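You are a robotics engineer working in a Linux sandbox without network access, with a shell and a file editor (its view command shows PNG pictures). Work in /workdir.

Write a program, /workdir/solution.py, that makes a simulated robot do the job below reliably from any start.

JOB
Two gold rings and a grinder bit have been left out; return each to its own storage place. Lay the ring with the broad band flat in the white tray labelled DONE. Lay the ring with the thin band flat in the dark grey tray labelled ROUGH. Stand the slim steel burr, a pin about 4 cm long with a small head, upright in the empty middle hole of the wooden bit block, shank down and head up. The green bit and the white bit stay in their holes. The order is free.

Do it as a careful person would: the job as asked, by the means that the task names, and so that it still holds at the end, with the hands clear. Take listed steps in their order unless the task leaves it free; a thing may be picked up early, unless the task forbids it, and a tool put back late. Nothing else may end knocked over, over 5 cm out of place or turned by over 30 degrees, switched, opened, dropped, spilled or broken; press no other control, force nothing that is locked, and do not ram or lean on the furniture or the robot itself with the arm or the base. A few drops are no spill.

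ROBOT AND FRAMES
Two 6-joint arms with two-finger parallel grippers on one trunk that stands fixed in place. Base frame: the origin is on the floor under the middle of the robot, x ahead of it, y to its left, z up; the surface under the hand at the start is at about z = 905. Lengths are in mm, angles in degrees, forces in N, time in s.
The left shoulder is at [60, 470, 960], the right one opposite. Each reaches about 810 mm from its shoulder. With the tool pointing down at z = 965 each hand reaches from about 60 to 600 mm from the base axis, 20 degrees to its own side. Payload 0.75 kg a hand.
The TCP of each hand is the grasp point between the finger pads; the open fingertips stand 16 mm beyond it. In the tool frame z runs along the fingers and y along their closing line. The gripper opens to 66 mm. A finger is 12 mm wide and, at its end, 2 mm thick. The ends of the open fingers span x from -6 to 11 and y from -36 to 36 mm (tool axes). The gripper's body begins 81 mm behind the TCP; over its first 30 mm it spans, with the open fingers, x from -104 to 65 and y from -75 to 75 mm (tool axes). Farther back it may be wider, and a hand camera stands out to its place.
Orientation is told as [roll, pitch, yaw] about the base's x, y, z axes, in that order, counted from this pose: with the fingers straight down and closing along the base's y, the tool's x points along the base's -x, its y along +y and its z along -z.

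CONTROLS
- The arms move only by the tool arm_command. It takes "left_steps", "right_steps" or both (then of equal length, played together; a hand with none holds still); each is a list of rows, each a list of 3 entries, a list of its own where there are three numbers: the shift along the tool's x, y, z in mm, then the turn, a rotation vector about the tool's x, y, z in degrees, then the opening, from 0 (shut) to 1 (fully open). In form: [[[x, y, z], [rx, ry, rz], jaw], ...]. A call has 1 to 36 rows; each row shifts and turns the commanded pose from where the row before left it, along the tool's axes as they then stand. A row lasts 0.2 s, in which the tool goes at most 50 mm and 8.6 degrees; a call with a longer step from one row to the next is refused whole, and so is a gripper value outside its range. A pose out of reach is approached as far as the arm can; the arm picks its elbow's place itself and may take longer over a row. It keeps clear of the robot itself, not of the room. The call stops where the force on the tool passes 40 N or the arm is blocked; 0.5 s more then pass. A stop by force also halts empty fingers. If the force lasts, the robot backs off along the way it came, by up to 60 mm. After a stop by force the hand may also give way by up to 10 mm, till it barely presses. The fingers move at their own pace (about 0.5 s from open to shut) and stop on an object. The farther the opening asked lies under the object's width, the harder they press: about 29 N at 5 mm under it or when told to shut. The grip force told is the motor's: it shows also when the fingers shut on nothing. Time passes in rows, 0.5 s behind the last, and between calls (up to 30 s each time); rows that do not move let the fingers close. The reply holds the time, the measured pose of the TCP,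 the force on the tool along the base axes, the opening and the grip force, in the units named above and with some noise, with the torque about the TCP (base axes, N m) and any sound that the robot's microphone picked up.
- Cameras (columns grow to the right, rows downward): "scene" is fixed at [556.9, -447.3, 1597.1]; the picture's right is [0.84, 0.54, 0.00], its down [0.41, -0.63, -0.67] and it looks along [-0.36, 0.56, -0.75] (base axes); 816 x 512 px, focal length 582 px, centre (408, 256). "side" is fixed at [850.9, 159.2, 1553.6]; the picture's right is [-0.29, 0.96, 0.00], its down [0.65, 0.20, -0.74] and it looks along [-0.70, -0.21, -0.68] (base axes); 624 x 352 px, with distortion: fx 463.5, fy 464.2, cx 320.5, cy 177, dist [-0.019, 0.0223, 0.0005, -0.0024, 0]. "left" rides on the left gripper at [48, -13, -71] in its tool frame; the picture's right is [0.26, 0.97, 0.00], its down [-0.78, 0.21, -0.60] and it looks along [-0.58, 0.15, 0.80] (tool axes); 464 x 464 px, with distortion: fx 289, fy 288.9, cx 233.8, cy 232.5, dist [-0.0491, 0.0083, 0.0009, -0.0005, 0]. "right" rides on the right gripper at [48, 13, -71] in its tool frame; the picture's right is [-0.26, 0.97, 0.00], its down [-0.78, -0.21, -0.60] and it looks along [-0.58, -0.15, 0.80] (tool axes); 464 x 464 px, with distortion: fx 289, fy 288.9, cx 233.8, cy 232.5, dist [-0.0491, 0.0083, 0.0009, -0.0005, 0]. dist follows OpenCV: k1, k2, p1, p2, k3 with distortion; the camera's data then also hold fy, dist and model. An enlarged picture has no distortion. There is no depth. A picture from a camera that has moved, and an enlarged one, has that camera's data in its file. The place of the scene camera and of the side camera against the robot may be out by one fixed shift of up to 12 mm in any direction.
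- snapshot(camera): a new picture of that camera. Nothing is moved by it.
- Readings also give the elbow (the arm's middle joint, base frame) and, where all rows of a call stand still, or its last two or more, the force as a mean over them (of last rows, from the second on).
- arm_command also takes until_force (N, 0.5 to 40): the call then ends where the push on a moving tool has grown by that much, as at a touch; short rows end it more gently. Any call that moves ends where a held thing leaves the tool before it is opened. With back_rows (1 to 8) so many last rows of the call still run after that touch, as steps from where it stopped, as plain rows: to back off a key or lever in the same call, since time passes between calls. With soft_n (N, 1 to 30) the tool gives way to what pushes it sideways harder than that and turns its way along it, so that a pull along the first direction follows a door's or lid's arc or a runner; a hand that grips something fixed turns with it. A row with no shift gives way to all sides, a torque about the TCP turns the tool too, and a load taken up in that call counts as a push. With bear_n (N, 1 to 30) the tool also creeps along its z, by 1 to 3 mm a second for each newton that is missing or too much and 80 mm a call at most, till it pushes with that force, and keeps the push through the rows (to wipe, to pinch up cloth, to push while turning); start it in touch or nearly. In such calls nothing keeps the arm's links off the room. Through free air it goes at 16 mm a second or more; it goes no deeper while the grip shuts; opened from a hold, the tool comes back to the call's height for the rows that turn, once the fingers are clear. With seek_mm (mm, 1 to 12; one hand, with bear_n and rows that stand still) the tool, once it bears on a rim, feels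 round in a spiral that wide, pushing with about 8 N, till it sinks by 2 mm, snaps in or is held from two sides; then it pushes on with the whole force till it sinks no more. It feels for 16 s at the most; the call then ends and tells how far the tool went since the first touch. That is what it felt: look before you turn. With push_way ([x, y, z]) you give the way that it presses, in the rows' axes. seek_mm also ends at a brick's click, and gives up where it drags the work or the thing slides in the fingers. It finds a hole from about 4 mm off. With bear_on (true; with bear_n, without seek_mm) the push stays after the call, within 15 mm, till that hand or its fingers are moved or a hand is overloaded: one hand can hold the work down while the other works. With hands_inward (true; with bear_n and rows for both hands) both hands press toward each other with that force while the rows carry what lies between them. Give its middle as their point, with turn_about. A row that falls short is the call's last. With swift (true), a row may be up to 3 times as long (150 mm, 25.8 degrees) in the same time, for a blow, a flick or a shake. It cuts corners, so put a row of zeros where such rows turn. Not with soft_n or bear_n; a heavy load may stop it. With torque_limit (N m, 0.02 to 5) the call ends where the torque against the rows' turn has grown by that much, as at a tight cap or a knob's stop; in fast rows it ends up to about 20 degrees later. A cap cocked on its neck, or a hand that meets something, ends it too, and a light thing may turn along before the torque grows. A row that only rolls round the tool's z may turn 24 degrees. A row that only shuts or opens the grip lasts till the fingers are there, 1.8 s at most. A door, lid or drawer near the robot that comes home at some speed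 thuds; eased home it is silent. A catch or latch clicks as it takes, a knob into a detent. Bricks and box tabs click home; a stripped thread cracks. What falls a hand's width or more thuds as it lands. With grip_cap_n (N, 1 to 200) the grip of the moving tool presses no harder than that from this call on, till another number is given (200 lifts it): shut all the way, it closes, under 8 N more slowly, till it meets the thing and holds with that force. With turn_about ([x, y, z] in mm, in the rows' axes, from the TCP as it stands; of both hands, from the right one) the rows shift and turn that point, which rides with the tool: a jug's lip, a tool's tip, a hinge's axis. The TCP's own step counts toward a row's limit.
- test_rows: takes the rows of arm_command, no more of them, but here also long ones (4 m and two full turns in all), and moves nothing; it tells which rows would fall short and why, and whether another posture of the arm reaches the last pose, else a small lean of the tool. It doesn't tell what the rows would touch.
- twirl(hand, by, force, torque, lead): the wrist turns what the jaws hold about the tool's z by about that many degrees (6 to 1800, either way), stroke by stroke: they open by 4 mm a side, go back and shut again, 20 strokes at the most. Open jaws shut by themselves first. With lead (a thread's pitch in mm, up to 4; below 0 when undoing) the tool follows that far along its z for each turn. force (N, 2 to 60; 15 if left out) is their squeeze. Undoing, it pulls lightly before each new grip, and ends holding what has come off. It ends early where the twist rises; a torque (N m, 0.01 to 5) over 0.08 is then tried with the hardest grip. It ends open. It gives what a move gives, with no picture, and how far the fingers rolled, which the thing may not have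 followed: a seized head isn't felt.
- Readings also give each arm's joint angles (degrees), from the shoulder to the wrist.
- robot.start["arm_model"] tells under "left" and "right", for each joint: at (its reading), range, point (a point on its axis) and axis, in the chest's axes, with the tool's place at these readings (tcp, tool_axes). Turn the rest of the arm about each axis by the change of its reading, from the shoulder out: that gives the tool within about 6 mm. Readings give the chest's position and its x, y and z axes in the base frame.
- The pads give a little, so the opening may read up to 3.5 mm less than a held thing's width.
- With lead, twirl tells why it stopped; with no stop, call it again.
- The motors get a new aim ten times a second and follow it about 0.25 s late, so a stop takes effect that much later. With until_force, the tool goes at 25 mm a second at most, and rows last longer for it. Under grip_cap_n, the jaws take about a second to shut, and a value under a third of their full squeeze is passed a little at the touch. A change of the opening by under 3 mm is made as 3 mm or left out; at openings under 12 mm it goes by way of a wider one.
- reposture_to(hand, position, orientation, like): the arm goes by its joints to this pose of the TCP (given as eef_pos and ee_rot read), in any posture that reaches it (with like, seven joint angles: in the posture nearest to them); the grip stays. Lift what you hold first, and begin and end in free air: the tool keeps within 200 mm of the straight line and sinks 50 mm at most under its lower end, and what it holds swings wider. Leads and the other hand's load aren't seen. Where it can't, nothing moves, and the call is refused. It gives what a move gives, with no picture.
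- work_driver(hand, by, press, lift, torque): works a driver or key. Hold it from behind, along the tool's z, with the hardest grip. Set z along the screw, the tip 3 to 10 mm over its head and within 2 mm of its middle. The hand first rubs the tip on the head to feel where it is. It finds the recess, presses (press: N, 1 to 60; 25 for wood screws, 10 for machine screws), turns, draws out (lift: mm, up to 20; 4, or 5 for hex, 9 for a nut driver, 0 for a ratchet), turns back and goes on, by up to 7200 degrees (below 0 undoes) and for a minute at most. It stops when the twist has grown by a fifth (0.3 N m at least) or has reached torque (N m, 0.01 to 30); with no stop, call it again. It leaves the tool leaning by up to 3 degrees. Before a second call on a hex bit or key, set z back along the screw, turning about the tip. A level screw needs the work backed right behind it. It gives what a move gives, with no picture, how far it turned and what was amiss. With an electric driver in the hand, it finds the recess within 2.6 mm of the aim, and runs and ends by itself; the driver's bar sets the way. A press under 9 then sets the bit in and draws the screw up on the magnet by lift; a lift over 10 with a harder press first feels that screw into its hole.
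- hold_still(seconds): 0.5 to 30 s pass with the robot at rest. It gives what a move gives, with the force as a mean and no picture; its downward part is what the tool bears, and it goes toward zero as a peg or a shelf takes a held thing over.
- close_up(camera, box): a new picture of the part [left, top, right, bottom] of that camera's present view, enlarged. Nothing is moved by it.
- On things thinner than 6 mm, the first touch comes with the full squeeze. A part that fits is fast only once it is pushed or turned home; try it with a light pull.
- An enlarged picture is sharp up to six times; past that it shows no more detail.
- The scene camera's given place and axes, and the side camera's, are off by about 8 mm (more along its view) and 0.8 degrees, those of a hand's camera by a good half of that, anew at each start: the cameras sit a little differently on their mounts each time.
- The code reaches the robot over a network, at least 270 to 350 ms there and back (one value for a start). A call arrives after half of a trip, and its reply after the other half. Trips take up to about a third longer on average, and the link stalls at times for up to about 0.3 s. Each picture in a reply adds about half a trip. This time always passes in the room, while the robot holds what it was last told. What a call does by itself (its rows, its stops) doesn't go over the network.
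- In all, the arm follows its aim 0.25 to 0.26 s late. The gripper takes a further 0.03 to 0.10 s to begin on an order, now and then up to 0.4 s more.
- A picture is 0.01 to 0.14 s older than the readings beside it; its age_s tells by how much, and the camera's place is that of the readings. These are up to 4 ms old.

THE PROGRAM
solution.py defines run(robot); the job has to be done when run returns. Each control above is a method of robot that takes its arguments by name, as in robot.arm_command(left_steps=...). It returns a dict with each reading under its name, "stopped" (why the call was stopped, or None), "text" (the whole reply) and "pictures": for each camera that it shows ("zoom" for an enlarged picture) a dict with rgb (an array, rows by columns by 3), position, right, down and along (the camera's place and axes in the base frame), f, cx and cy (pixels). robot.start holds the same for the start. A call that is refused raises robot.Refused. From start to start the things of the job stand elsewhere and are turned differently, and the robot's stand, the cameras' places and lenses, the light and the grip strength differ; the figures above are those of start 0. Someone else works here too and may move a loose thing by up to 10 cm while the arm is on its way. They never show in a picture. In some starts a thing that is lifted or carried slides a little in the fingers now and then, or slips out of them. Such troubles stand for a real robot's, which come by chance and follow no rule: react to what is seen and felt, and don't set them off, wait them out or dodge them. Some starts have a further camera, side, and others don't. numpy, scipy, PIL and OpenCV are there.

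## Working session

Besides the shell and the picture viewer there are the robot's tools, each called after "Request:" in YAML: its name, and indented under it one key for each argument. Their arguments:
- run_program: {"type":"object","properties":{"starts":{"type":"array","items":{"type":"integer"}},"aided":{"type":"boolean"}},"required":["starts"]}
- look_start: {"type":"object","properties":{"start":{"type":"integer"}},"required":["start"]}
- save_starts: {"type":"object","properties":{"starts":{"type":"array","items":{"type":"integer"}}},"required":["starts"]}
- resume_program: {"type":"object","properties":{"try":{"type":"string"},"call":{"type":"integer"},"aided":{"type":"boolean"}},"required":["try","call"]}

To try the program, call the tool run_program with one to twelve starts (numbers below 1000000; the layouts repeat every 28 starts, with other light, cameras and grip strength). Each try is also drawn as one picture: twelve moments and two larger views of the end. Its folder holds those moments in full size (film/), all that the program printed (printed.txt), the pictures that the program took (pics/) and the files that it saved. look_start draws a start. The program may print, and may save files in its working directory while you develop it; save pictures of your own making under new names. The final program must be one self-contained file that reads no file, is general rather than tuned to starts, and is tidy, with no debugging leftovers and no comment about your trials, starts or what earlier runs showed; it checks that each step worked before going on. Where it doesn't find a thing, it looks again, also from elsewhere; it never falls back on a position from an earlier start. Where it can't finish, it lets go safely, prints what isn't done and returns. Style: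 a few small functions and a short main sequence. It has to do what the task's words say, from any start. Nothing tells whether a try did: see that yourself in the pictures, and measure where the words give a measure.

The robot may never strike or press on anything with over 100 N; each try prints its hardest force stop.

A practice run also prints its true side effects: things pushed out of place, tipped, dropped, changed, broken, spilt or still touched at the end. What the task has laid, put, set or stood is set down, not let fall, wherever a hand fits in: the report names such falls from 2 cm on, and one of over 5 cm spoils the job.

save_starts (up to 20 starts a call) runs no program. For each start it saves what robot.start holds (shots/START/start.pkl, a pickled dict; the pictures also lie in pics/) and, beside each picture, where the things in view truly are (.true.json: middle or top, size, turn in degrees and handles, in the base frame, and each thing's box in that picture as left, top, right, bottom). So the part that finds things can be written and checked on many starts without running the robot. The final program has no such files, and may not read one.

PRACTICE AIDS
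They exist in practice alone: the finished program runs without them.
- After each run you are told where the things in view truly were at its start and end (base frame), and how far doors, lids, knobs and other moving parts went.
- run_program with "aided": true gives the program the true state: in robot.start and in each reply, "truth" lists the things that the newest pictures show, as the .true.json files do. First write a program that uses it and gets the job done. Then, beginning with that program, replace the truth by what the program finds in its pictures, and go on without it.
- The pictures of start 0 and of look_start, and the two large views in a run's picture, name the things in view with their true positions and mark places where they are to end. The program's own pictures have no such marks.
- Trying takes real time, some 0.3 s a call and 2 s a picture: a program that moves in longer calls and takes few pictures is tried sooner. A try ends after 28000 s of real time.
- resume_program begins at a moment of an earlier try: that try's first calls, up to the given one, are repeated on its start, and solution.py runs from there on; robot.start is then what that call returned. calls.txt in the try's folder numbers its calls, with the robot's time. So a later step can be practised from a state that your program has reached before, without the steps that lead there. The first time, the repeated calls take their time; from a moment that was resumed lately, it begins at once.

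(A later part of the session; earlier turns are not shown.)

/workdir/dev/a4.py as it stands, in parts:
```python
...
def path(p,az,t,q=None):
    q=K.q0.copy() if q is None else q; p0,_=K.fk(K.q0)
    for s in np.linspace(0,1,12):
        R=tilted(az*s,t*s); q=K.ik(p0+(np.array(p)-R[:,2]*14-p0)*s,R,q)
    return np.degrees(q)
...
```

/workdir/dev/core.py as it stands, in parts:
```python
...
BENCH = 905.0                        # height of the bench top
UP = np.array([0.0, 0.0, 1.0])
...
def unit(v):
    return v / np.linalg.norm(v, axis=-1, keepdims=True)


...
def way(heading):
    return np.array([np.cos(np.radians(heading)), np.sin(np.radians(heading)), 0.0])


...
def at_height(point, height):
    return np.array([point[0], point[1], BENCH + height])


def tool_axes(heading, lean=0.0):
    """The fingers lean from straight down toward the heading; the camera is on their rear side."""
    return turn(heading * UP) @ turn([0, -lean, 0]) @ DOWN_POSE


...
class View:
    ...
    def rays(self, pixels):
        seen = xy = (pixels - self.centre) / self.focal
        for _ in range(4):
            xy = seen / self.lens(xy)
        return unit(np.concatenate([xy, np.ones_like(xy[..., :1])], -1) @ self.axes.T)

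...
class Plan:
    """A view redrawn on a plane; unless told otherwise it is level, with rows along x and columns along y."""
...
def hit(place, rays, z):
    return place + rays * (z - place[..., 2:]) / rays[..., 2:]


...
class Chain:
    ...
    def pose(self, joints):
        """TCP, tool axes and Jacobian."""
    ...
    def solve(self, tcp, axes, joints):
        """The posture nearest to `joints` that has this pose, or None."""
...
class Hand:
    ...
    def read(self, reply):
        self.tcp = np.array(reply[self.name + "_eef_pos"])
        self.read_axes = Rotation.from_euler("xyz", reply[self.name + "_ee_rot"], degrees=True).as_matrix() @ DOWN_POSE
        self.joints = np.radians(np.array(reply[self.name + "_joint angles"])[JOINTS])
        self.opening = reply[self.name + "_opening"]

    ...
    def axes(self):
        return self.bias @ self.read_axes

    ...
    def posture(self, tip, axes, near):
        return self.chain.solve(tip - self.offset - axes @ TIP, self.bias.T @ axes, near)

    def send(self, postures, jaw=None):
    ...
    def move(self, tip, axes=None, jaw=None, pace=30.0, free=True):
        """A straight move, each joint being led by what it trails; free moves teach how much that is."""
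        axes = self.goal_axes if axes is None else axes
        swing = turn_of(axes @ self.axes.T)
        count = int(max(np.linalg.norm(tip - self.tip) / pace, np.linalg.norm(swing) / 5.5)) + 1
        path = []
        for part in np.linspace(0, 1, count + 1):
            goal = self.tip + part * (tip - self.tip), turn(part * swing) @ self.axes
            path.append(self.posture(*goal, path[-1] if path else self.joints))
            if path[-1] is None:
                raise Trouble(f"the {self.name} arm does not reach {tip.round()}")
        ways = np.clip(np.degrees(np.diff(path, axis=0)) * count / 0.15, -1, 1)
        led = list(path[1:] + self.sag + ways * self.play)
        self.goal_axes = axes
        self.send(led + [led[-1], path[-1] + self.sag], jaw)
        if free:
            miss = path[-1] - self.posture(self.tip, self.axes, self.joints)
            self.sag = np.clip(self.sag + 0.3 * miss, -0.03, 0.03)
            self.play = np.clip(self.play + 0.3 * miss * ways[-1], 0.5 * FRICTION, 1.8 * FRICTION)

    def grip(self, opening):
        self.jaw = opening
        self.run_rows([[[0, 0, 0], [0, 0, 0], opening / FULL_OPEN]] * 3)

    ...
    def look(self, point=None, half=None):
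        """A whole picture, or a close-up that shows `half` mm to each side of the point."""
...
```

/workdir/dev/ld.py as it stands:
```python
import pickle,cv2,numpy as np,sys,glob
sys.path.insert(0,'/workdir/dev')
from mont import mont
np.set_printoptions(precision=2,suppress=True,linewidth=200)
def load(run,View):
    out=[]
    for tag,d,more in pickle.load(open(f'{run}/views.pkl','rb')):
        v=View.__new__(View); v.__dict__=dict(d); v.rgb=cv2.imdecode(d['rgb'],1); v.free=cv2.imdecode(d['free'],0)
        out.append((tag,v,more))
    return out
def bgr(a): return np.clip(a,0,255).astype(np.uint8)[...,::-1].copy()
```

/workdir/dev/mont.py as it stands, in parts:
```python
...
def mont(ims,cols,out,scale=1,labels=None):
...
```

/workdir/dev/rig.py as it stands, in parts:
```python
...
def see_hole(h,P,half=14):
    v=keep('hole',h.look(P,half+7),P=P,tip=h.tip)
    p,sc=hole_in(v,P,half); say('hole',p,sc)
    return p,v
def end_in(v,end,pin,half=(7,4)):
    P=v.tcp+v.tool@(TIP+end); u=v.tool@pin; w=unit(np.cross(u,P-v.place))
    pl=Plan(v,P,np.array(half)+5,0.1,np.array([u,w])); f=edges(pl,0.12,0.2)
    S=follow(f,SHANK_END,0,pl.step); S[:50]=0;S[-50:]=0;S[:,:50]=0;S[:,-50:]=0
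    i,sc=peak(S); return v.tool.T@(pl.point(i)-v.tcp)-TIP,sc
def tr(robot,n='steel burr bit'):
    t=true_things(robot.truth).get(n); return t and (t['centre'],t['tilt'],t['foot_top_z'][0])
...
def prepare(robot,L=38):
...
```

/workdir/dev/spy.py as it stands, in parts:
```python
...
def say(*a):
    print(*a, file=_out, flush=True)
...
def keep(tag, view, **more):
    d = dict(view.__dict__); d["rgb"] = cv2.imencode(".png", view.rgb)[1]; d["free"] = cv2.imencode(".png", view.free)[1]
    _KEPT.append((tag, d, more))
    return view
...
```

View /workdir/out/m1.png

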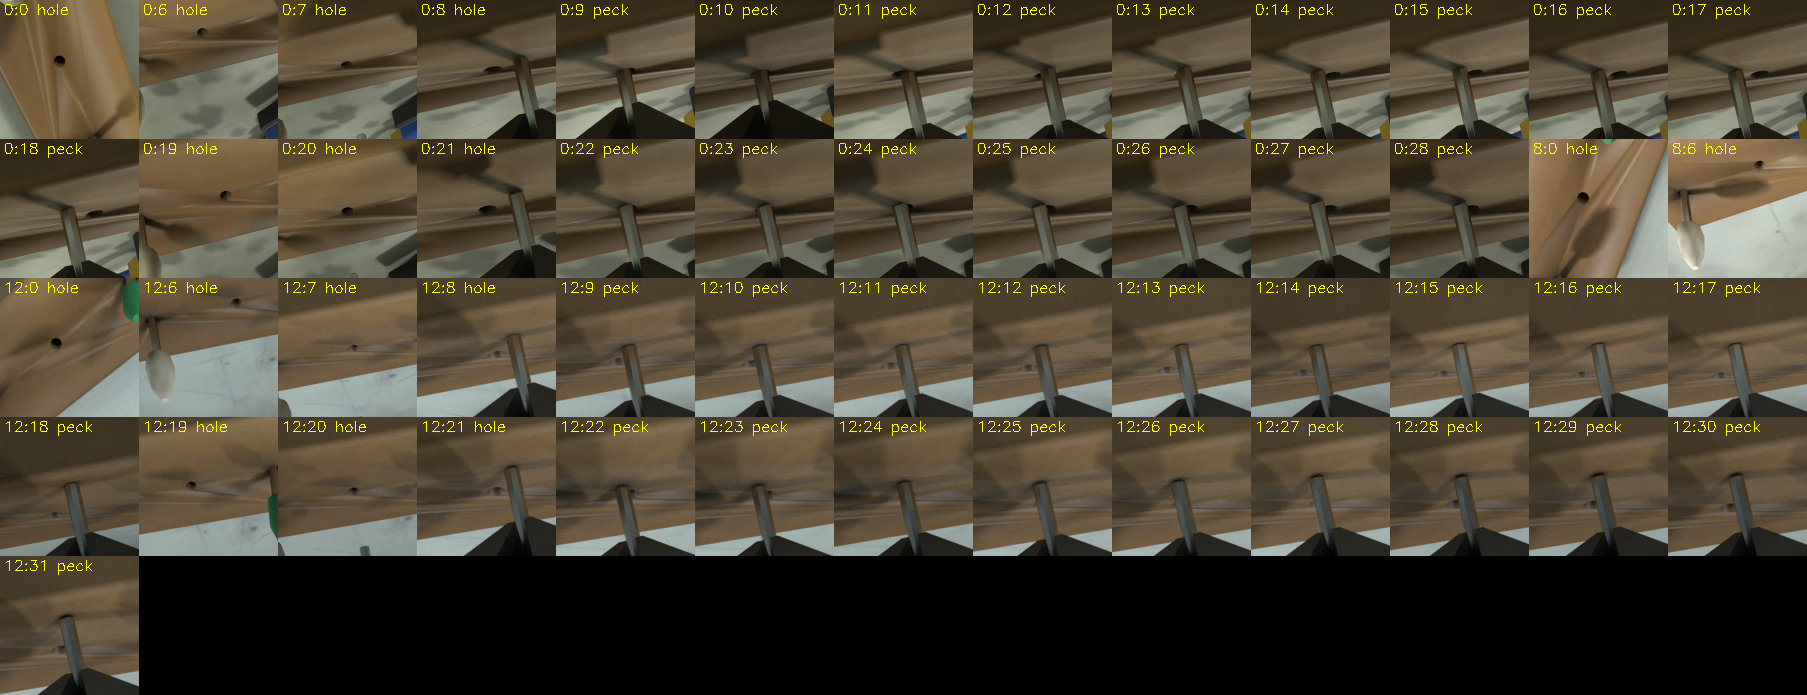

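```bash
cd /workdir; cat runs/013_start0/log.txt | cut -c1-200; cat dev/mont.py; ls runs/013_start0
```

```text
[1.78 2.21 2.06] [ 0.42 -2.4  -0.79 -4.86] [109, 80, 63, 102, 8, 77]
hole [ 440.63 -196.07  925.  ] 0.9563429
burr [ 339.04 -105.42  907.4 ] 0.3 0.5316508
burr [ 342.14 -104.83  907.4 ] 0.0 0.56023747
   touch 3 [ 0.42 -0.71  4.85] [5.  2.2 9.6]
burr [ 342.93 -104.74  907.4 ] -0.2 0.52001697
grasp err [-0.37 -0.82  0.  ]
opening 1.9
([337.0, -98.0, 907.0], 87, 902.0)
end [10.1  0.   9.5] pin [0.76 0.   0.65]
([336.0, -97.0, 934.0], 88, 929.0)
end [11.42  0.01 10.63] 0.7656418 local offset [ 0.    0.   -1.85]
(1.0, -45, array([ 55.19,  27.8 ,  83.11, -47.16,  84.  , 110.12]))
hole [ 438.98 -196.76  925.  ] 0.9539731
([440.0, -186.0, 1003.0], 1, 984.0)
hole [ 436.9  -194.49  925.  ] 0.9531034
([438.0, -186.0, 973.0], 1, 954.0)
triang [ 442.55 -201.83  919.4 ]
   touch 1 [-0.5   0.09 -0.07] [4.2 2.9 0.4]
   touch 4 [ 0.63 -0.16  2.34] [1.4 3.3 2.4]
   touch 7 [ 1.81 -0.27  5.  ] [7.2 9.4 7. ]
ray [ 444.46 -204.54  917.41]
hole [ 445.95 -204.39  917.41] 0.96186864
end [11.64 -0.34 10.74] 0.699594 ([448.0, -186.0, 944.0], 2, 925.0) [444.0, -192.0, 915.0] side err [-2.53  6.54  0.  ]
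peck 0 [-0.43  0.85  1.44] [-0.28 -0.41 -3.68] [-2.1 -2.5 -2. ] ([445.0, -193.0, 940.0], 3, 921.0) [444.0, -192.0, 915.0]
peck 0 [-0.1  -0.38  0.76] [ 0.01 -0.87 -4.18] [ 1.   3.1 -0.7] ([445.0, -194.0, 939.0], 3, 920.0) [444.0, -193.0, 915.0]
peck 0 [ 0.12 -0.22  1.04] [2.33 0.73 0.16] [-0.4  1.9  2.2] ([447.0, -194.0, 944.0], 5, 925.0) [444.0, -193.0, 915.0]
peck 0 [-1.85  0.73  3.54] [-0.08  1.33  0.4 ] [-0.7 -0.1  2.6] ([446.0, -192.0, 944.0], 6, 925.0) [446.0, -194.0, 915.0]
peck 0 [-0.91  0.52  1.92] [0.23 0.78 0.04] [ 5.5 12.1  5.1] ([445.0, -192.0, 944.0], 5, 925.0) [446.0, -194.0, 915.0]
peck 0 [-0.72 -2.5   1.94] [-0.08 -0.29  0.4 ] [-2.1 -4.5  0. ] ([445.0, -193.0, 944.0], 6, 925.0) [448.0, -193.0, 915.0]
peck 0 [-0.49 -0.7   2.22] [-0.16  0.4   0.1 ] [-1.1 -2.9  0.3] ([445.0, -193.0, 944.0], 6, 925.0) [448.0, -193.0, 915.0]
peck 0 [-0.98 -1.07  3.02] [ 0.25 -0.07  0.32] [1.2 3.5 2.6] ([445.0, -193.0, 944.0], 6, 925.0) [449.0, -193.0, 915.0]
peck 0 [-1.01  0.38  2.54] [ 1.01 -0.24  0.2 ] [3.  4.8 1.5] ([445.0, -194.0, 944.0], 6, 925.0) [450.0, -193.0, 915.0]
peck 0 [-1.69  0.41  2.42] [ 0.54 -0.25  0.08] [1.2 3.  1.8] ([445.0, -193.0, 944.0], 7, 925.0) [451.0, -193.0, 915.0]
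sag [-0.05 -0.6  -0.02 -0.32 -0.25  0.34] play [0.18 1.25 0.41 0.23 0.1  0.26]
hole [ 451.57 -202.82  917.41] 0.9449247
([448.0, -197.0, 994.0], 15, 974.0)
hole [ 452.23 -203.52  917.41] 0.95106184
([452.0, -196.0, 966.0], 15, 946.0)
triang [ 450.15 -200.93  919.93]
   touch 1 [-0.01 -0.2   0.34] [-4.2 -6.  -4.2]
   touch 4 [ 0.7  -0.19  1.34] [-0.2  1.6  0. ]
   touch 7 [ 1.71 -0.51  3.9 ] [1.6 2.6 1.8]
ray [ 452.7  -204.14  916.82]
hole [ 453.06 -203.9   916.82] 0.95897305
end [12.35 -0.55 11.31] 0.6862592 ([457.0, -189.0, 943.0], 18, 924.0) [451.0, -193.0, 915.0] side err [-2.48  6.96  0.  ]
peck 8 [0.99 0.37 6.05] [ 0.93  0.37 -0.71] [-6.7 -8.4 -3.2] ([455.0, -196.0, 943.0], 19, 923.0) [451.0, -192.0, 915.0]
peck 8 [-0.29 -0.    3.55] [ 0.65  0.57 -0.61] [-1.9 -1.9 -0.7] ([455.0, -195.0, 943.0], 20, 923.0) [451.0, -192.0, 915.0]
peck 8 [-0.24 -0.08  2.82] [ 0.51 -0.1  -0.81] [6.4 8.6 3.9] ([455.0, -196.0, 942.0], 20, 923.0) [451.0, -192.0, 915.0]
peck 8 [-0.92 -1.23  1.25] [ 0.33 -0.07 -0.39] [-5.7 -8.6 -1.5] ([454.0, -195.0, 943.0], 20, 924.0) [452.0, -192.0, 915.0]
peck 8 [-0.94 -0.51  2.03] [ 0.56  0.24 -0.3 ] [-1.5 -2.1 -0.2] ([455.0, -195.0, 943.0], 21, 924.0) [452.0, -192.0, 915.0]
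peck 8 [-1.8  -1.34  1.67] [-1.24  0.2  -0.23] [-4.4 -3.5  0.2] ([453.0, -194.0, 943.0], 21, 924.0) [453.0, -192.0, 915.0]
peck 8 [-1.39  0.66  4.44] [-0.06  0.61 -0.31] [-0.5  0.7  0.4] ([455.0, -195.0, 943.0], 21, 924.0) [453.0, -192.0, 915.0]
   STOP stopped in row 7 (right hand): the held thing left the tool; the commanded pose is now the measured one
Traceback (most recent call last):
  File "solution.py", line 533, in run
    _run(Spy(robot))
    ~~~~^^^^^^^^^^^^
  File "solution.py", line 495, in run
    go(hole+aim-3.5*UP,pace=1.5,free=False); e=loc(E()-hole); aim=aim-0.4*(E()-hole)*[1,1,0]
    ~~^^^^^^^^^^^^^^^^^^^^^^^^^^^^^^^^^^^^^
  File "solution.py", line 482, in go
    def go(p,**k): h.move(p-h.goal_axes@end,**k)
                   ~~~~~~^^^^^^^^^^^^^^^^^^^^^^^
  File "solution.py", line 243, in move
    self.send(led + [led[-1], path[-1] + self.sag], jaw)
    ~~~~~~~~~^^^^^^^^^^^^^^^^^^^^^^^^^^^^^^^^^^^^^^^^^^^
  File "solution.py", line 219, in send
    self.run_rows(rows)
    ~~~~~~~~~~~~~^^^^^^
  File "solution.py", line 227, in run_rows
    raise Trouble(f"the {self.name} arm stopped: {reply['stopped']}")
<run_path>.Trouble: the right arm stopped: stopped in row 7 (right hand): the held thing left the tool; the commanded pose is now the measured one

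real time 321 cpu 5
import sys,cv2,numpy as np
def mont(ims,cols,out,scale=1,labels=None):
    ims=[cv2.imread(i) if isinstance(i,str) else i for i in ims]
    ims=[cv2.resize(i,None,fx=scale,fy=scale,interpolation=cv2.INTER_AREA if scale<1 else cv2.INTER_CUBIC) for i in ims]
    h=max(i.shape[0] for i in ims);w=max(i.shape[1] for i in ims)
    rows=(len(ims)+cols-1)//cols
    M=np.zeros((rows*h,cols*w,3),np.uint8)
    for k,i in enumerate(ims):
        if i.ndim==2: i=cv2.cvtColor(i,cv2.COLOR_GRAY2BGR)
        y,x=k//cols*h,k%cols*w
        M[y:y+i.shape[0],x:x+i.shape[1]]=i
        if labels: cv2.putText(M,str(labels[k]),(x+3,y+14),0,0.5,(0,255,255),1)
    cv2.imwrite(out,M)
if __name__=='__main__':
    import os
    mont(sys.argv[4:],int(sys.argv[2]),sys.argv[1],float(sys.argv[3]),[os.path.basename(a)[:-4] for a in sys.argv[4:]])
calls.txt
film
film.png
log.txt
pics
printed.txt
solution.py
views.pkl
```

```bash
cd /workdir; python3 - <<'E'
s=open('dev/core.py').read()
s=s.replace('''        self.goal_axes = axes
        self.send(led + [led[-1], path[-1] + self.sag], jaw)
''','''        self.goal_axes, self.aim = axes, path[-1] + self.sag
        self.send(led + [led[-1], self.aim], jaw)
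''')
s=s.replace('''    def grip(self, opening):''','''    def nod(self, rise):
        """Rise or sink by the shoulder alone: friction keeps the other joints just where they are."""
        shoulder = np.eye(6)[1]
        step = rise / self.chain.pose(self.joints)[2][2, 1]
        begin = self.posture(self.tip, self.axes, self.joints) + self.sag
        self.aim = self.aim + shoulder * (begin + step - self.aim)
        led = [self.aim + shoulder * (np.sign(step) * self.play - left * step) for left in (0.75, 0.5, 0.25, 0, 0)]
        self.send(led + [self.aim])

    def grip(self, opening):''')
open('dev/core.py','w').write(s)
E
cat > dev/e12.py <<'E'
def run(robot):
    h,hole,hd,lean,end,pin=prepare(robot)
    E=lambda: h.tip+h.axes@end
    loc=lambda d:np.array([d@way(hd),d@way(hd+90),d[2]])
    def go(p,**k): h.move(p-h.goal_axes@end,**k)
    Q=lambda: np.degrees(h.posture(h.tip,h.axes,h.joints))
    def landing(z):
        r=np.cross(h.chain.pose(h.joints)[2][3:,1],E()-h.shoulder); return hit(E(),r,z)
    A=tool_axes(hd,lean); rays=[]
    for up in (50,22):
        h.move(hole+up*UP-A@end,A,pace=10); hole,v=see_hole(h,hole); say(tr(robot)); rays.append((v.place,unit(hole-v.place)))
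    X=[np.eye(3)-np.outer(d,d) for c,d in rays]; hole=np.linalg.solve(sum(X),sum(x@c for x,(c,d) in zip(X,rays))); say('triang',hole)
    side=hole+6*way(hd+90)
    go(side+7*UP,pace=5)
    for k in range(8):
        z=E()[2]; q=Q(); h.nod(-3); say('   nod',E()[2]-z,Q()-q,h.force)
        if k and E()[2]-z>-0.8: break
    hole=hit(*rays[-1],E()[2]); say('ray',hole)
    hole,v=see_hole(h,hole,3); end,sc=end_in(v,end,pin,(1.5,1.5)); say('end',end,sc,tr(robot),tr(robot,'wooden bit block')[0],'side err',loc(E()-hole))
    for k in range(15):
        q=Q(); h.nod(hole[2]+6-E()[2]); say('   up',E()[2]-hole[2],Q()-q)
        old=hole; hole,v=see_hole(h,hole,4); e2,sc=end_in(v,end,pin,(1.5,1.5)); say('   hole moved',loc(hole-old),'end',e2,sc)
        d=[0,-0.8,0.8][k%3]; goal=hole+d*way(hd); errs=[]
        for j in range(8):
            e=(landing(hole[2])-goal); errs.append(round(np.linalg.norm(e),1))
            if errs[-1]<0.4: break
            go(at_height(E()-e,hole[2]-BENCH+6),pace=3)
        e0=loc(landing(hole[2])-hole); q=Q()
        h.nod(hole[2]-3-E()[2]); e=loc(E()-hole)
        v=keep('peck',h.look(hole,9),end=end,pin=pin,hole=hole)
        say('peck',d,errs,e0[:2],'->',e,'IN' if e[2]<-1 else '--',Q()-q,tr(robot),tr(robot,'wooden bit block')[0])
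    say('sag',np.degrees(h.sag),'play',np.degrees(h.play))
    h.nod(10)
E
cat dev/core.py dev/see.py dev/rig.py dev/e12.py dev/spy.py > solution.py
```

```text
(no output)
```

Request:
run_program:
  starts: [0,12,6]
  aided: true

```text
start 0: the program ran to its end; ended at 239 s after 159 calls; force stops 0; side effects: grinder/cap is still touched; picture: runs/014_start0/film.png
truly, at the start (base frame, mm): broad cast ring middle [262.0, 132.0, 908.0], turned 68.0 degrees; white ring tray top [378.0, 236.0, 908.0], turned -33.0 degrees; rough ring middle [304.0, 18.0, 907.0], turned -85.0 degrees; grey ring tray top [414.0, 20.0, 908.0], turned -82.0 degrees; steel burr bit middle [339.0, -100.0, 908.0], turned 90.0 degrees; bit block middle hole top [443.0, -192.0, 915.0], turned -136.0 degrees; white ring tray middle [378.0, 236.0, 913.0], turned -33.0 degrees; white felt bob middle [421.0, -213.0, 935.0], turned -137.0 degrees; grey ring tray middle [414.0, 20.0, 913.0], turned -82.0 degrees; green rubber point middle [463.0, -171.0, 936.0], turned -136.0 degrees; wooden bit block middle [443.0, -192.0, 915.0], turned -136.0 degrees; wooden ring stick middle [518.0, 60.0, 916.0], turned 94.0 degrees; blow gun trigger middle [522.0, -213.0, 914.0], turned to -0.0 degrees (shut 0.0, open 14.0); yellow polishing cloth middle [602.0, 202.0, 906.0], its own corners [[690.0, 118.0, 906.0], [686.0, 285.0, 907.0], [519.0, 283.0, 908.0], [522.0, 117.0, 906.0]], 100% lying open; blue blow gun middle [546.0, -185.0, 914.0], turned 90.0 degrees; red rouge bar middle [600.0, -10.0, 916.0], turned 100.0 degrees
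truly, at the end (base frame, mm): broad cast ring middle [262.0, 132.0, 908.0], turned 68.0 degrees; white ring tray top [378.0, 236.0, 908.0], turned -33.0 degrees; rough ring middle [304.0, 18.0, 907.0], turned -85.0 degrees; grey ring tray top [414.0, 20.0, 908.0], turned -82.0 degrees; steel burr bit middle [446.0, -192.0, 949.0], turned 52.0 degrees; bit block middle hole top [446.0, -192.0, 915.0], turned -136.0 degrees; white felt bob middle [424.0, -213.0, 935.0], turned -136.0 degrees; green rubber point middle [466.0, -172.0, 935.0], turned -136.0 degrees; wooden bit block middle [446.0, -192.0, 915.0], turned -136.0 degrees; blow gun trigger middle [522.0, -213.0, 914.0], turned to -0.0 degrees (shut 0.0, open 14.0); blue blow gun middle [546.0, -185.0, 914.0], turned 90.0 degrees; grey ring tray middle [414.0, 20.0, 913.0], turned -82.0 degrees; blue blow gun hose middle [618.0, -298.0, 910.0]; steel ring peg middle [650.0, -100.0, 947.0], turned 90.0 degrees; wooden ring stick middle [518.0, 60.0, 916.0], turned 94.0 degrees; red rouge bar middle [600.0, -10.0, 916.0], turned 100.0 degrees
truly, parts that move: blow gun trigger turns from 0 (shut) to 14 (open) degrees: -0 at the start, -0 to -0 on the way, -0 at the end; bench scale tare button slides from 0 (shut) to 2 (open) mm: -0 at the start, -0 to -0 on the way, -0 at the end; red air cock turns from 0 (shut) to 90 (open) degrees: 90 at the start, 90 to 90 on the way, 90 at the end

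start 12: the program ran to its end; ended at 232 s after 150 calls; force stops 0; side effects: grinder/cap is still touched; picture: runs/014_start12/film.png
truly, at the start (base frame, mm): broad cast ring middle [334.0, 140.0, 908.0], turned 99.0 degrees; white ring tray top [340.0, 271.0, 908.0], turned 2.0 degrees; rough ring middle [336.0, -18.0, 907.0], turned 33.0 degrees; grey ring tray top [440.0, 0.0, 908.0], turned 90.0 degrees; steel burr bit middle [339.0, -100.0, 908.0], turned 90.0 degrees; bit block middle hole top [366.0, -235.0, 915.0], turned -29.0 degrees; green rubber point middle [340.0, -222.0, 936.0], turned -29.0 degrees; white ring tray middle [340.0, 271.0, 913.0], turned 2.0 degrees; wooden bit block middle [366.0, -235.0, 915.0], turned -29.0 degrees; white felt bob middle [392.0, -249.0, 935.0], turned -29.0 degrees; grey ring tray middle [440.0, 0.0, 913.0], turned 90.0 degrees; wooden ring stick middle [518.0, 60.0, 916.0], turned 94.0 degrees; blow gun trigger middle [522.0, -213.0, 914.0], turned to -0.0 degrees (shut 0.0, open 14.0); yellow polishing cloth middle [602.0, 203.0, 906.0], its own corners [[690.0, 118.0, 906.0], [686.0, 286.0, 907.0], [519.0, 284.0, 908.0], [522.0, 117.0, 906.0]], 100% lying open; blue blow gun middle [546.0, -185.0, 914.0], turned 90.0 degrees; red rouge bar middle [600.0, -10.0, 916.0], turned 100.0 degrees
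truly, at the end (base frame, mm): broad cast ring middle [334.0, 140.0, 908.0], turned 99.0 degrees; white ring tray top [340.0, 271.0, 908.0], turned 2.0 degrees; rough ring middle [336.0, -18.0, 907.0], turned 33.0 degrees; grey ring tray top [440.0, 0.0, 908.0], turned 90.0 degrees; steel burr bit middle [370.0, -233.0, 953.0], turned 126.0 degrees; bit block middle hole top [369.0, -232.0, 915.0], turned -29.0 degrees; white felt bob middle [395.0, -247.0, 935.0], turned -29.0 degrees; green rubber point middle [343.0, -219.0, 935.0], turned -29.0 degrees; wooden bit block middle [369.0, -232.0, 915.0], turned -29.0 degrees; blow gun trigger middle [522.0, -213.0, 914.0], turned to -0.0 degrees (shut 0.0, open 14.0); blue blow gun middle [546.0, -185.0, 914.0], turned 90.0 degrees; white ring tray middle [340.0, 271.0, 913.0], turned 2.0 degrees; grey ring tray middle [440.0, 0.0, 913.0], turned 90.0 degrees; blue blow gun hose middle [618.0, -298.0, 910.0]; steel ring peg middle [650.0, -100.0, 947.0], turned 90.0 degrees; wooden ring stick middle [518.0, 60.0, 916.0], turned 94.0 degrees
truly, parts that move: blow gun trigger turns from 0 (shut) to 14 (open) degrees: -0 at the start, -0 to -0 on the way, -0 at the end; bench scale tare button slides from 0 (shut) to 2 (open) mm: -0 at the start, -0 to -0 on the way, -0 at the end; red air cock turns from 0 (shut) to 90 (open) degrees: 90 at the start, 90 to 90 on the way, 90 at the end

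start 6: the program ran to its end; ended at 25 s after 14 calls; force stops 0; side effects: none; picture: runs/014_start6/film.png
truly, at the start (base frame, mm): broad cast ring middle [342.0, 54.0, 908.0], turned -52.0 degrees; white ring tray top [354.0, 338.0, 908.0], turned -147.0 degrees; rough ring middle [320.0, 6.0, 907.0], turned 119.0 degrees; grey ring tray top [440.0, 50.0, 908.0], turned 90.0 degrees; steel burr bit middle [339.0, -50.0, 908.0], turned 90.0 degrees; bit block middle hole top [452.0, -168.0, 915.0], turned 142.0 degrees; white felt bob middle [428.0, -149.0, 935.0], turned 142.0 degrees; grey ring tray middle [440.0, 50.0, 913.0], turned 90.0 degrees; wooden bit block middle [452.0, -168.0, 915.0], turned 142.0 degrees; green rubber point middle [475.0, -185.0, 936.0], turned 142.0 degrees; white ring tray middle [354.0, 338.0, 913.0], turned -147.0 degrees; wooden ring stick middle [518.0, 110.0, 916.0], turned 94.0 degrees; blow gun trigger middle [522.0, -163.0, 914.0], turned to -0.0 degrees (shut 0.0, open 14.0); blue blow gun middle [546.0, -135.0, 914.0], turned 90.0 degrees; red rouge bar middle [600.0, 40.0, 916.0], turned 100.0 degrees; yellow polishing cloth middle [602.0, 252.0, 906.0], its own corners [[690.0, 168.0, 906.0], [686.0, 335.0, 907.0], [519.0, 333.0, 908.0], [522.0, 167.0, 906.0]], 100% lying open
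truly, at the end (base frame, mm): broad cast ring middle [342.0, 54.0, 908.0], turned -52.0 degrees; white ring tray top [354.0, 338.0, 908.0], turned -147.0 degrees; rough ring middle [320.0, 6.0, 907.0], turned 119.0 degrees; grey ring tray top [440.0, 50.0, 908.0], turned 90.0 degrees; steel burr bit middle [339.0, -50.0, 908.0], turned 90.0 degrees; bit block middle hole top [452.0, -168.0, 915.0], turned 142.0 degrees; white felt bob middle [428.0, -149.0, 935.0], turned 142.0 degrees; grey ring tray middle [440.0, 50.0, 913.0], turned 90.0 degrees; wooden bit block middle [452.0, -168.0, 915.0], turned 142.0 degrees; white ring tray middle [354.0, 338.0, 913.0], turned -147.0 degrees; green rubber point middle [475.0, -185.0, 936.0], turned 142.0 degrees; blow gun trigger middle [522.0, -163.0, 914.0], turned to -0.0 degrees (shut 0.0, open 14.0); wooden ring stick middle [518.0, 110.0, 916.0], turned 94.0 degrees; blue blow gun middle [546.0, -135.0, 914.0], turned 90.0 degrees; red rouge bar middle [600.0, 40.0, 916.0], turned 100.0 degrees; steel ring peg middle [650.0, -50.0, 947.0], turned 90.0 degrees
truly, parts that move: blow gun trigger turns from 0 (shut) to 14 (open) degrees: -0 at the start, -0 to -0 on the way, -0 at the end; bench scale tare button slides from 0 (shut) to 2 (open) mm: -0 at the start, -0 to -0 on the way, -0 at the end; red air cock turns from 0 (shut) to 90 (open) degrees: 90 at the start, 90 to 90 on the way, 90 at the end; cotton polishing mop turns from 0 (shut) to 360 (open) degrees: 0 at the start, 0 to 0 on the way, 0 at the end
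Traceback (most recent call last):
  File "solution.py", line 553, in run
    _run(Spy(robot))
    ~~~~^^^^^^^^^^^^
  File "solution.py", line 488, in run
    h,hole,hd,lean,end,pin=prepare(robot)
                           ~~~~~~~^^^^^^^
  File "solution.py", line 463, in prepare
    h.move(*grasp_tip(P,hd,30),jaw=24); P,hd=see_burr(h,P,hd); off=h.offset
    ~~~~~~^^^^^^^^^^^^^^^^^^^^^^^^^^^^
  File "solution.py", line 239, in move
    raise Trouble(f"the {self.name} arm does not reach {tip.round()}")
<run_path>.Trouble: the right arm does not reach [340. -53. 938.]
```

```bash
cd /workdir; for s in 0 12; do sed -n '/triang/,$p' runs/014_start$s/log.txt | grep -v '^hole' | cut -c1-210; done
```

```text
triang [ 443.11 -202.8   918.49]
   nod -2.3974059182578458 [ 0.01  0.27  0.04  0.02 -0.06  0.1 ] [-1.  -1.1 -0.5]
   nod -2.2158566891816918 [-0.02  0.28 -0.07  0.12 -0.02 -0.08] [-1.1 -1.5 -2.3]
   nod -1.7180894191401421 [-0.03  0.17  0.    0.05 -0.22 -0.04] [-3.4 -5.  -2.5]
   nod -0.37582646223734173 [ 0.01  0.06  0.05 -0.06  0.11 -0.04] [-2.5 -4.5 -1.2]
ray [ 443.32 -203.33  918.18]
end [10.12  0.04 10.32] 0.60684067 ([446.0, -187.0, 944.0], 1, 925.0) [443.0, -192.0, 915.0] side err [-1.23  4.6   0.27]
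   up 4.136907772739278 [ 0.04 -0.46 -0.1   0.06  0.03  0.01]
   hole moved [-0.51  0.11  0.  ] end [10.39  0.09 10.56] 1.107123
peck 0 [np.float64(4.9), np.float64(1.5), np.float64(1.0), np.float64(0.4), np.float64(0.7), np.float64(0.8), np.float64(0.6), np.float64(0.4)] [-0.23  0.07] -> [-0.09  0.58  0.32] -- [ 0.05  0.88 -0.03 -0.22  
   up 5.870670704096938 [-0.03 -0.73 -0.06  0.16  0.09  0.04]
   hole moved [ 0.95 -0.17  0.  ] end [10.39  0.06 10.55] 1.2005284
peck -0.8 [np.float64(0.5), np.float64(0.6), np.float64(0.7), np.float64(0.6), np.float64(0.6), np.float64(0.3)] [-0.86  0.3 ] -> [-0.99 -0.43 -2.65] IN [ 0.09  1.1   0.06 -0.13  0.15  0.14] ([443.0, -191.0, 94
   up 5.770670704096915 [-0.04 -1.16 -0.01  0.18 -0.02 -0.11]
   hole moved [-0.67 -0.02  0.  ] end [10.39  0.1  10.56] 1.1843615
peck 0.8 [np.float64(1.4), np.float64(0.6), np.float64(0.5), np.float64(1.4), np.float64(0.3)] [ 0.62 -0.29] -> [ 0.34 -0.86 -3.97] IN [-0.    1.27  0.12  0.11 -0.11  0.06] ([443.0, -192.0, 940.0], 1, 921.0) [4
   up 7.570103007537796 [-0.05 -1.46 -0.09  0.07  0.12 -0.25]
   hole moved [-0.43  0.13  0.  ] end [10.39  0.19 10.58] 1.0817719
peck 0 [np.float64(1.3), np.float64(1.0), np.float64(0.6), np.float64(0.4), np.float64(0.4), np.float64(0.7), np.float64(0.1)] [-0.11 -0.09] -> [-0.03 -0.16 -4.65] IN [ 0.04  1.65 -0.16 -0.11  0.15 -0.06] ([443
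   up 6.389154690306327 [-0.02 -1.44 -0.02  0.02 -0.09  0.03]
   hole moved [-0.55  0.18  0.  ] end [10.44 -0.01 10.58] 1.1813056
peck -0.8 [np.float64(1.4), np.float64(0.2)] [-0.77  0.15] -> [0.25 1.01 0.28] -- [ 0.01  0.8  -0.03 -0.46 -0.02  0.06] ([443.0, -190.0, 944.0], 1, 925.0) [443.0, -191.0, 915.0]
   up 4.5752793369546225 [-0.02 -0.66 -0.07  0.44  0.02 -0.37]
   hole moved [0.96 0.53 0.  ] end [10.42  0.03 10.57] 1.0394912
peck 0.8 [np.float64(2.5), np.float64(1.8), np.float64(1.5), np.float64(0.3)] [ 1.11 -0.02] -> [ 0.95 -0.07 -3.19] IN [ 0.01  1.21 -0.07  0.03  0.02  0.1 ] ([444.0, -192.0, 940.0], 1, 921.0) [444.0, -191.0, 915
   up 5.969310107225397 [-0.   -1.13 -0.09  0.    0.08 -0.02]
   hole moved [0.44 0.02 0.  ] end [10.41  0.09 10.58] 1.1756852
peck 0 [np.float64(0.6), np.float64(0.6), np.float64(0.1)] [ 0.03 -0.13] -> [ 0.19 -0.65 -5.48] IN [-0.01  1.42  0.08 -0.01 -0.1  -0.25] ([444.0, -191.0, 938.0], 1, 919.0) [444.0, -191.0, 915.0]
   up 7.349035223891178 [-0.   -1.61 -0.11  0.08  0.09  0.12]
   hole moved [-0.64 -0.15  0.  ] end [10.38  0.13 10.56] 1.0803001
peck -0.8 [np.float64(1.4), np.float64(1.7), np.float64(0.7), np.float64(0.2)] [-0.95  0.15] -> [-0.38  0.52  0.04] -- [ 0.    0.77  0.04 -0.24 -0.05  0.11] ([443.0, -190.0, 944.0], 1, 925.0) [444.0, -192.0, 91
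   up 7.99020846944245 [ 0.   -1.07  0.01  0.12  0.08 -0.06]
   hole moved [0.87 0.3  0.  ] end [10.36  0.13 10.54] 1.0705914
peck 0.8 [np.float64(2.3), np.float64(0.3)] [1.06 0.23] -> [ 1.68 -0.45 -3.77] IN [-0.03  1.04  0.12 -0.09 -0.01  0.18] ([445.0, -192.0, 940.0], 1, 921.0) [444.0, -192.0, 915.0]
   up 7.2688555603414216 [ 0.02 -1.4  -0.08  0.09  0.12 -0.15]
   hole moved [0.12 0.1  0.  ] end [10.36  0.13 10.54] 1.0712917
peck 0 [np.float64(1.3), np.float64(0.6), np.float64(0.8), np.float64(0.8), np.float64(0.8), np.float64(0.5), np.float64(0.4), np.float64(0.5)] [-0.31 -0.38] -> [0.57 0.02 0.18] -- [ 0.05  0.76  0.33 -0.51 -0.2
   up 7.511794697996379 [-0.03 -1.02  0.02  0.25  0.14 -0.21]
   hole moved [0.11 0.11 0.  ] end [10.42 -0.   10.57] 1.1192731
peck -0.8 [np.float64(1.5), np.float64(0.6), np.float64(0.1)] [-0.92  0.06] -> [-0.5   0.64  0.06] -- [ 0.06  0.72  0.03 -0.35 -0.03  0.12] ([444.0, -190.0, 944.0], 1, 925.0) [445.0, -192.0, 915.0]
   up 7.369057114890666 [-0.01 -0.98 -0.11  0.34  0.1  -0.07]
   hole moved [0.48 0.03 0.  ] end [10.48 -0.   10.61] 1.1386986
peck 0.8 [np.float64(2.5), np.float64(0.6), np.float64(0.7), np.float64(0.5), np.float64(0.2)] [ 0.94 -0.12] -> [ 1.01  0.38 -3.89] IN [-0.01  1.26  0.01 -0.05 -0.22  0.06] ([446.0, -192.0, 940.0], 2, 921.0) [4
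   up 7.748935801071184 [-0.02 -1.49 -0.05  0.07  0.05 -0.03]
   hole moved [0.6  0.59 0.  ] end [10.41  0.08 10.57] 1.0910355
peck 0 [np.float64(0.4), np.float64(0.4), np.float64(0.8), np.float64(0.6), np.float64(0.6), np.float64(0.6), np.float64(0.2)] [-0.14  0.09] -> [-0.03 -0.02 -2.9 ] IN [ 0.01  1.2  -0.03 -0.07  0.04  0.15] ([445
   up 6.550999086417164 [-0.   -1.15 -0.16  0.09  0.11 -0.38]
   hole moved [-0.63 -0.21  0.  ] end [10.44  0.09 10.6 ] 1.1401442
peck -0.8 [np.float64(1.3), np.float64(0.9), np.float64(0.4), np.float64(0.6), np.float64(0.0)] [-0.8  -0.04] -> [-0.32  0.16 -0.04] -- [ 0.05  0.84  0.08 -0.32 -0.01  0.1 ] ([445.0, -191.0, 944.0], 1, 925.0) [
   up 6.390006216197321 [-0.02 -0.89 -0.02  0.21 -0.01 -0.12]
   hole moved [0.62 0.28 0.  ] end [10.46  0.05 10.61] 1.1691104
peck 0.8 [np.float64(2.2), np.float64(1.2), np.float64(1.2), np.float64(0.7), np.float64(0.6), np.float64(0.5), np.float64(0.2)] [0.93 0.1 ] -> [ 1.2  -0.72 -5.88] IN [ 0.    1.54  0.05 -0.06  0.03 -0.29] ([446
sag [ 0.08 -0.39  0.01 -0.51 -0.17  0.48] play [0.22 1.44 0.56 0.15 0.17 0.07]
real time 399 cpu 4
triang [ 360.35 -234.52  922.48]
   nod -2.4388379191935883 [-0.09  0.46 -0.04  0.06  0.25 -0.35] [ 1.6  1.9 -1.5]
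   nod -2.838460681497054 [-0.08  0.52 -0.01  0.17  0.05 -0.34] [ 3.5  3.1 -1.9]
   nod -3.776766155847099 [ 0.11  0.54  0.05  0.01 -0.34  0.16] [ 6.3  2.  -0.3]
   nod -0.09634726415345085 [-0.06  0.08 -0.06  0.    0.13  0.44] [-1.5  1.6 -2.3]
ray [ 361.68 -230.85  920.25]
end [10.94 -0.15 10.99] 0.88718843 ([357.0, -239.0, 944.0], 3, 925.0) [366.0, -235.0, 915.0] side err [-5.91  7.21 -0.28]
   up 7.954462561833225 [-0.06 -1.38 -0.02 -0.29  0.1  -0.01]
   hole moved [0.38 0.22 0.  ] end [10.78 -0.14 10.85] 0.93314135
peck 0 [np.float64(9.7), np.float64(1.1), np.float64(1.4), np.float64(1.2), np.float64(0.4), np.float64(0.8), np.float64(0.7), np.float64(0.7)] [ 0.29 -0.86] -> [ 1.04 -0.9  -0.1 ] -- [-0.08  1.29  0.    0.6   
   up 5.6798217734774425 [-0.01 -1.06  0.08 -0.32  0.04  0.12]
   hole moved [ 0.45 -0.54  0.  ] end [10.73 -0.18 10.81] 1.0390766
peck -0.8 [np.float64(0.6), np.float64(0.1)] [-0.88 -0.04] -> [-0.33 -0.1   0.1 ] -- [-0.11  0.88 -0.01  0.49  0.17 -0.4 ] ([366.0, -236.0, 944.0], 2, 925.0) [366.0, -235.0, 915.0]
   up 5.5581096696457735 [-0.09 -0.95 -0.03 -0.49  0.09  0.19]
   hole moved [-0.31  0.41  0.  ] end [10.75 -0.16 10.82] 1.0273918
peck 0.8 [np.float64(2.0), np.float64(0.8), np.float64(0.7), np.float64(0.7), np.float64(0.3)] [ 0.47 -0.01] -> [ 0.62 -0.3  -2.1 ] IN [-0.13  1.34 -0.07  0.27  0.18 -0.88] ([366.0, -236.0, 942.0], 3, 923.0) [3
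   up 6.0769484028434135 [-0.11 -1.21 -0.01  0.21  0.15  0.19]
   hole moved [-1.52 -0.73  0.  ] end [10.74 -0.16 10.81] 0.9787653
peck 0 [np.float64(2.3), np.float64(0.6), np.float64(0.7), np.float64(1.0), np.float64(0.5), np.float64(0.1)] [ 0.03 -0.04] -> [ 1.19 -0.52 -0.12] -- [-0.02  1.34 -0.23  0.24  0.15 -0.29] ([367.0, -237.0, 944.0
   up 4.017391446183979 [-0.04 -0.82  0.06 -0.41  0.01  0.24]
   hole moved [ 0.46 -0.08  0.  ] end [10.69 -0.14 10.78] 0.9705405
peck -0.8 [np.float64(0.6), np.float64(0.5), np.float64(0.1)] [-0.89 -0.03] -> [ 0.26 -0.42 -0.12] -- [-0.03  1.06 -0.02  0.69 -0.07  0.17] ([367.0, -237.0, 944.0], 2, 925.0) [367.0, -236.0, 915.0]
   up 6.080280476653456 [ 0.07 -1.09  0.07 -0.16 -0.04 -0.83]
   hole moved [-0.1 -0.   0. ] end [10.74 -0.18 10.82] 1.001748
peck 0.8 [np.float64(0.7), np.float64(1.4), np.float64(0.8), np.float64(0.3)] [0.64 0.31] -> [ 1.17  0.54 -3.96] IN [ 0.1   1.63 -0.11  0.06 -0.08  0.19] ([366.0, -236.0, 940.0], 3, 921.0) [366.0, -237.0, 915.0
   up 6.638980024765033 [-0.14 -1.72  0.06 -0.02 -0.01 -0.17]
   hole moved [-1.12  0.05  0.  ] end [10.72 -0.14 10.8 ] 0.9748937
peck 0 [np.float64(1.9), np.float64(0.1)] [ 0.02 -0.07] -> [ 1.27 -0.38 -0.  ] -- [-0.06  1.15 -0.08  0.69  0.07  0.19] ([367.0, -238.0, 944.0], 2, 925.0) [366.0, -236.0, 915.0]
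   up 5.318047284494355 [ 0.04 -1.08  0.01 -0.87  0.04 -0.08]
   hole moved [ 1.01 -0.16  0.  ] end [10.71 -0.21 10.78] 1.0556335
peck -0.8 [np.float64(0.3)] [-1.12  0.08] -> [-0.09 -0.12 -0.14] -- [-0.02  1.08 -0.1   0.44  0.06  0.2 ] ([367.0, -238.0, 944.0], 2, 925.0) [366.0, -236.0, 915.0]
   up 5.83735950083792 [ 0.09 -1.08  0.05 -0.31 -0.21 -0.07]
   hole moved [-0.   -0.06  0.  ] end [10.72 -0.22 10.79] 1.0187851
peck 0.8 [np.float64(1.4), np.float64(1.0), np.float64(0.7), np.float64(0.6), np.float64(0.3)] [1.1  0.03] -> [ 1.67 -0.47 -0.16] -- [ 0.    1.12 -0.21 -0.1   0.06  0.45] ([368.0, -236.0, 944.0], 3, 925.0) [367
   up 6.539898534326085 [-0.1  -1.17  0.05 -0.29  0.12 -0.31]
   hole moved [ 1.62 -0.31  0.  ] end [10.72 -0.19 10.79] 0.9729469
peck 0 [np.float64(1.0), np.float64(0.5), np.float64(0.2)] [0.04 0.15] -> [ 0.5  -0.52 -0.26] -- [-0.04  1.23 -0.13  0.11 -0.02  0.36] ([368.0, -236.0, 944.0], 3, 925.0) [367.0, -235.0, 915.0]
   up 5.098803961493786 [ 0.   -0.94 -0.01 -0.43  0.01 -0.3 ]
   hole moved [ 0.34 -0.48  0.  ] end [10.72 -0.14 10.8 ] 1.06248
peck -0.8 [np.float64(0.3)] [-0.53 -0.14] -> [ 0.77 -0.27 -0.12] -- [-0.09  1.09 -0.06  0.8   0.15 -0.3 ] ([368.0, -235.0, 944.0], 3, 925.0) [368.0, -234.0, 915.0]
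   up 5.558982074789128 [-0.03 -1.03  0.08 -0.25 -0.13 -0.18]
   hole moved [ 0.08 -0.32  0.  ] end [10.74 -0.21 10.81] 1.0474577
peck 0.8 [np.float64(1.1), np.float64(0.6), np.float64(0.6), np.float64(0.4), np.float64(0.6), np.float64(0.4), np.float64(1.3), np.float64(1.0)] [0.65 0.02] -> [ 2.13 -0.17 -0.44] -- [ 0.01  1.29 -0.08  0.72  
   up 5.317467892285322 [-0.05 -0.96 -0.08 -0.56  0.16 -0.25]
   hole moved [0.07 0.49 0.  ] end [10.7  -0.2  10.77] 1.0331073
peck 0 [np.float64(1.5), np.float64(0.5), np.float64(0.8), np.float64(0.6), np.float64(0.2)] [-0.19  0.14] -> [ 1.07  0.02 -0.04] -- [ 0.08  1.19 -0.21  0.13  0.03  0.43] ([368.0, -235.0, 944.0], 3, 925.0) [368
   up 5.338687019447434 [ 0.07 -1.    0.11 -0.15 -0.3  -0.36]
   hole moved [ 1.89 -0.28  0.  ] end [10.74 -0.16 10.82] 1.0637006
peck -0.8 [np.float64(0.5), np.float64(1.0), np.float64(0.9), np.float64(0.5), np.float64(0.5), np.float64(0.7), np.float64(0.6), np.float64(0.7)] [-0.4  -0.12] -> [ 0.33 -0.28 -0.34] -- [ 0.04  1.14 -0.04  0.2
   up 5.559200091513276 [-0.03 -0.89 -0.06 -0.14  0.13 -0.6 ]
   hole moved [ 0.07 -0.22  0.  ] end [10.74 -0.18 10.81] 1.0468533
peck 0.8 [np.float64(0.6), np.float64(0.6), np.float64(0.4), np.float64(0.2)] [0.73 0.24] -> [ 1.47 -0.4  -0.24] -- [-0.04  1.1  -0.07  0.39 -0.08  0.39] ([370.0, -233.0, 944.0], 4, 925.0) [369.0, -232.0, 915.0
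sag [ 0.43 -0.37  0.53  0.65 -1.08 -0.35] play [0.21 1.04 0.51 0.22 0.29 0.17]
real time 383 cpu 4
```

```bash
cd /workdir; cat > /tmp/v.py <<'E'
import sys; sys.path.insert(0,'/workdir/dev')
from ld import *
exec(open('dev/core.py').read()); exec(open('dev/see.py').read())
ims=[];lab=[]
for r in ('runs/014_start0','runs/014_start12'):
    V=load(r,View); k0=[k for k,x in enumerate(V) if x[0]=='peck'][0]
    for k in range(k0-1,k0+15):
        tag,v,m=V[k]
        P=m.get('hole',m.get('P')); 
        if tag=='hole': P=V[k+1][2]['hole']
        d=unit(P-v.place); w=unit(np.cross(d,UP)); u=np.cross(d,w)
        pl=Plan(v,P-u*1.5,(5.5,5),0.05,np.array([u,w])); im=pl.rgb/np.percentile(pl.rgb,98)*255
        im=bgr(im); cv2.circle(im,(100,140),1,(0,255,0),-1); ims.append(im); lab.append(f'{k} {tag}')
mont(ims,8,'out/m1.png',1,lab)
E
python3 /tmp/v.py
```

```text
(no output)
```

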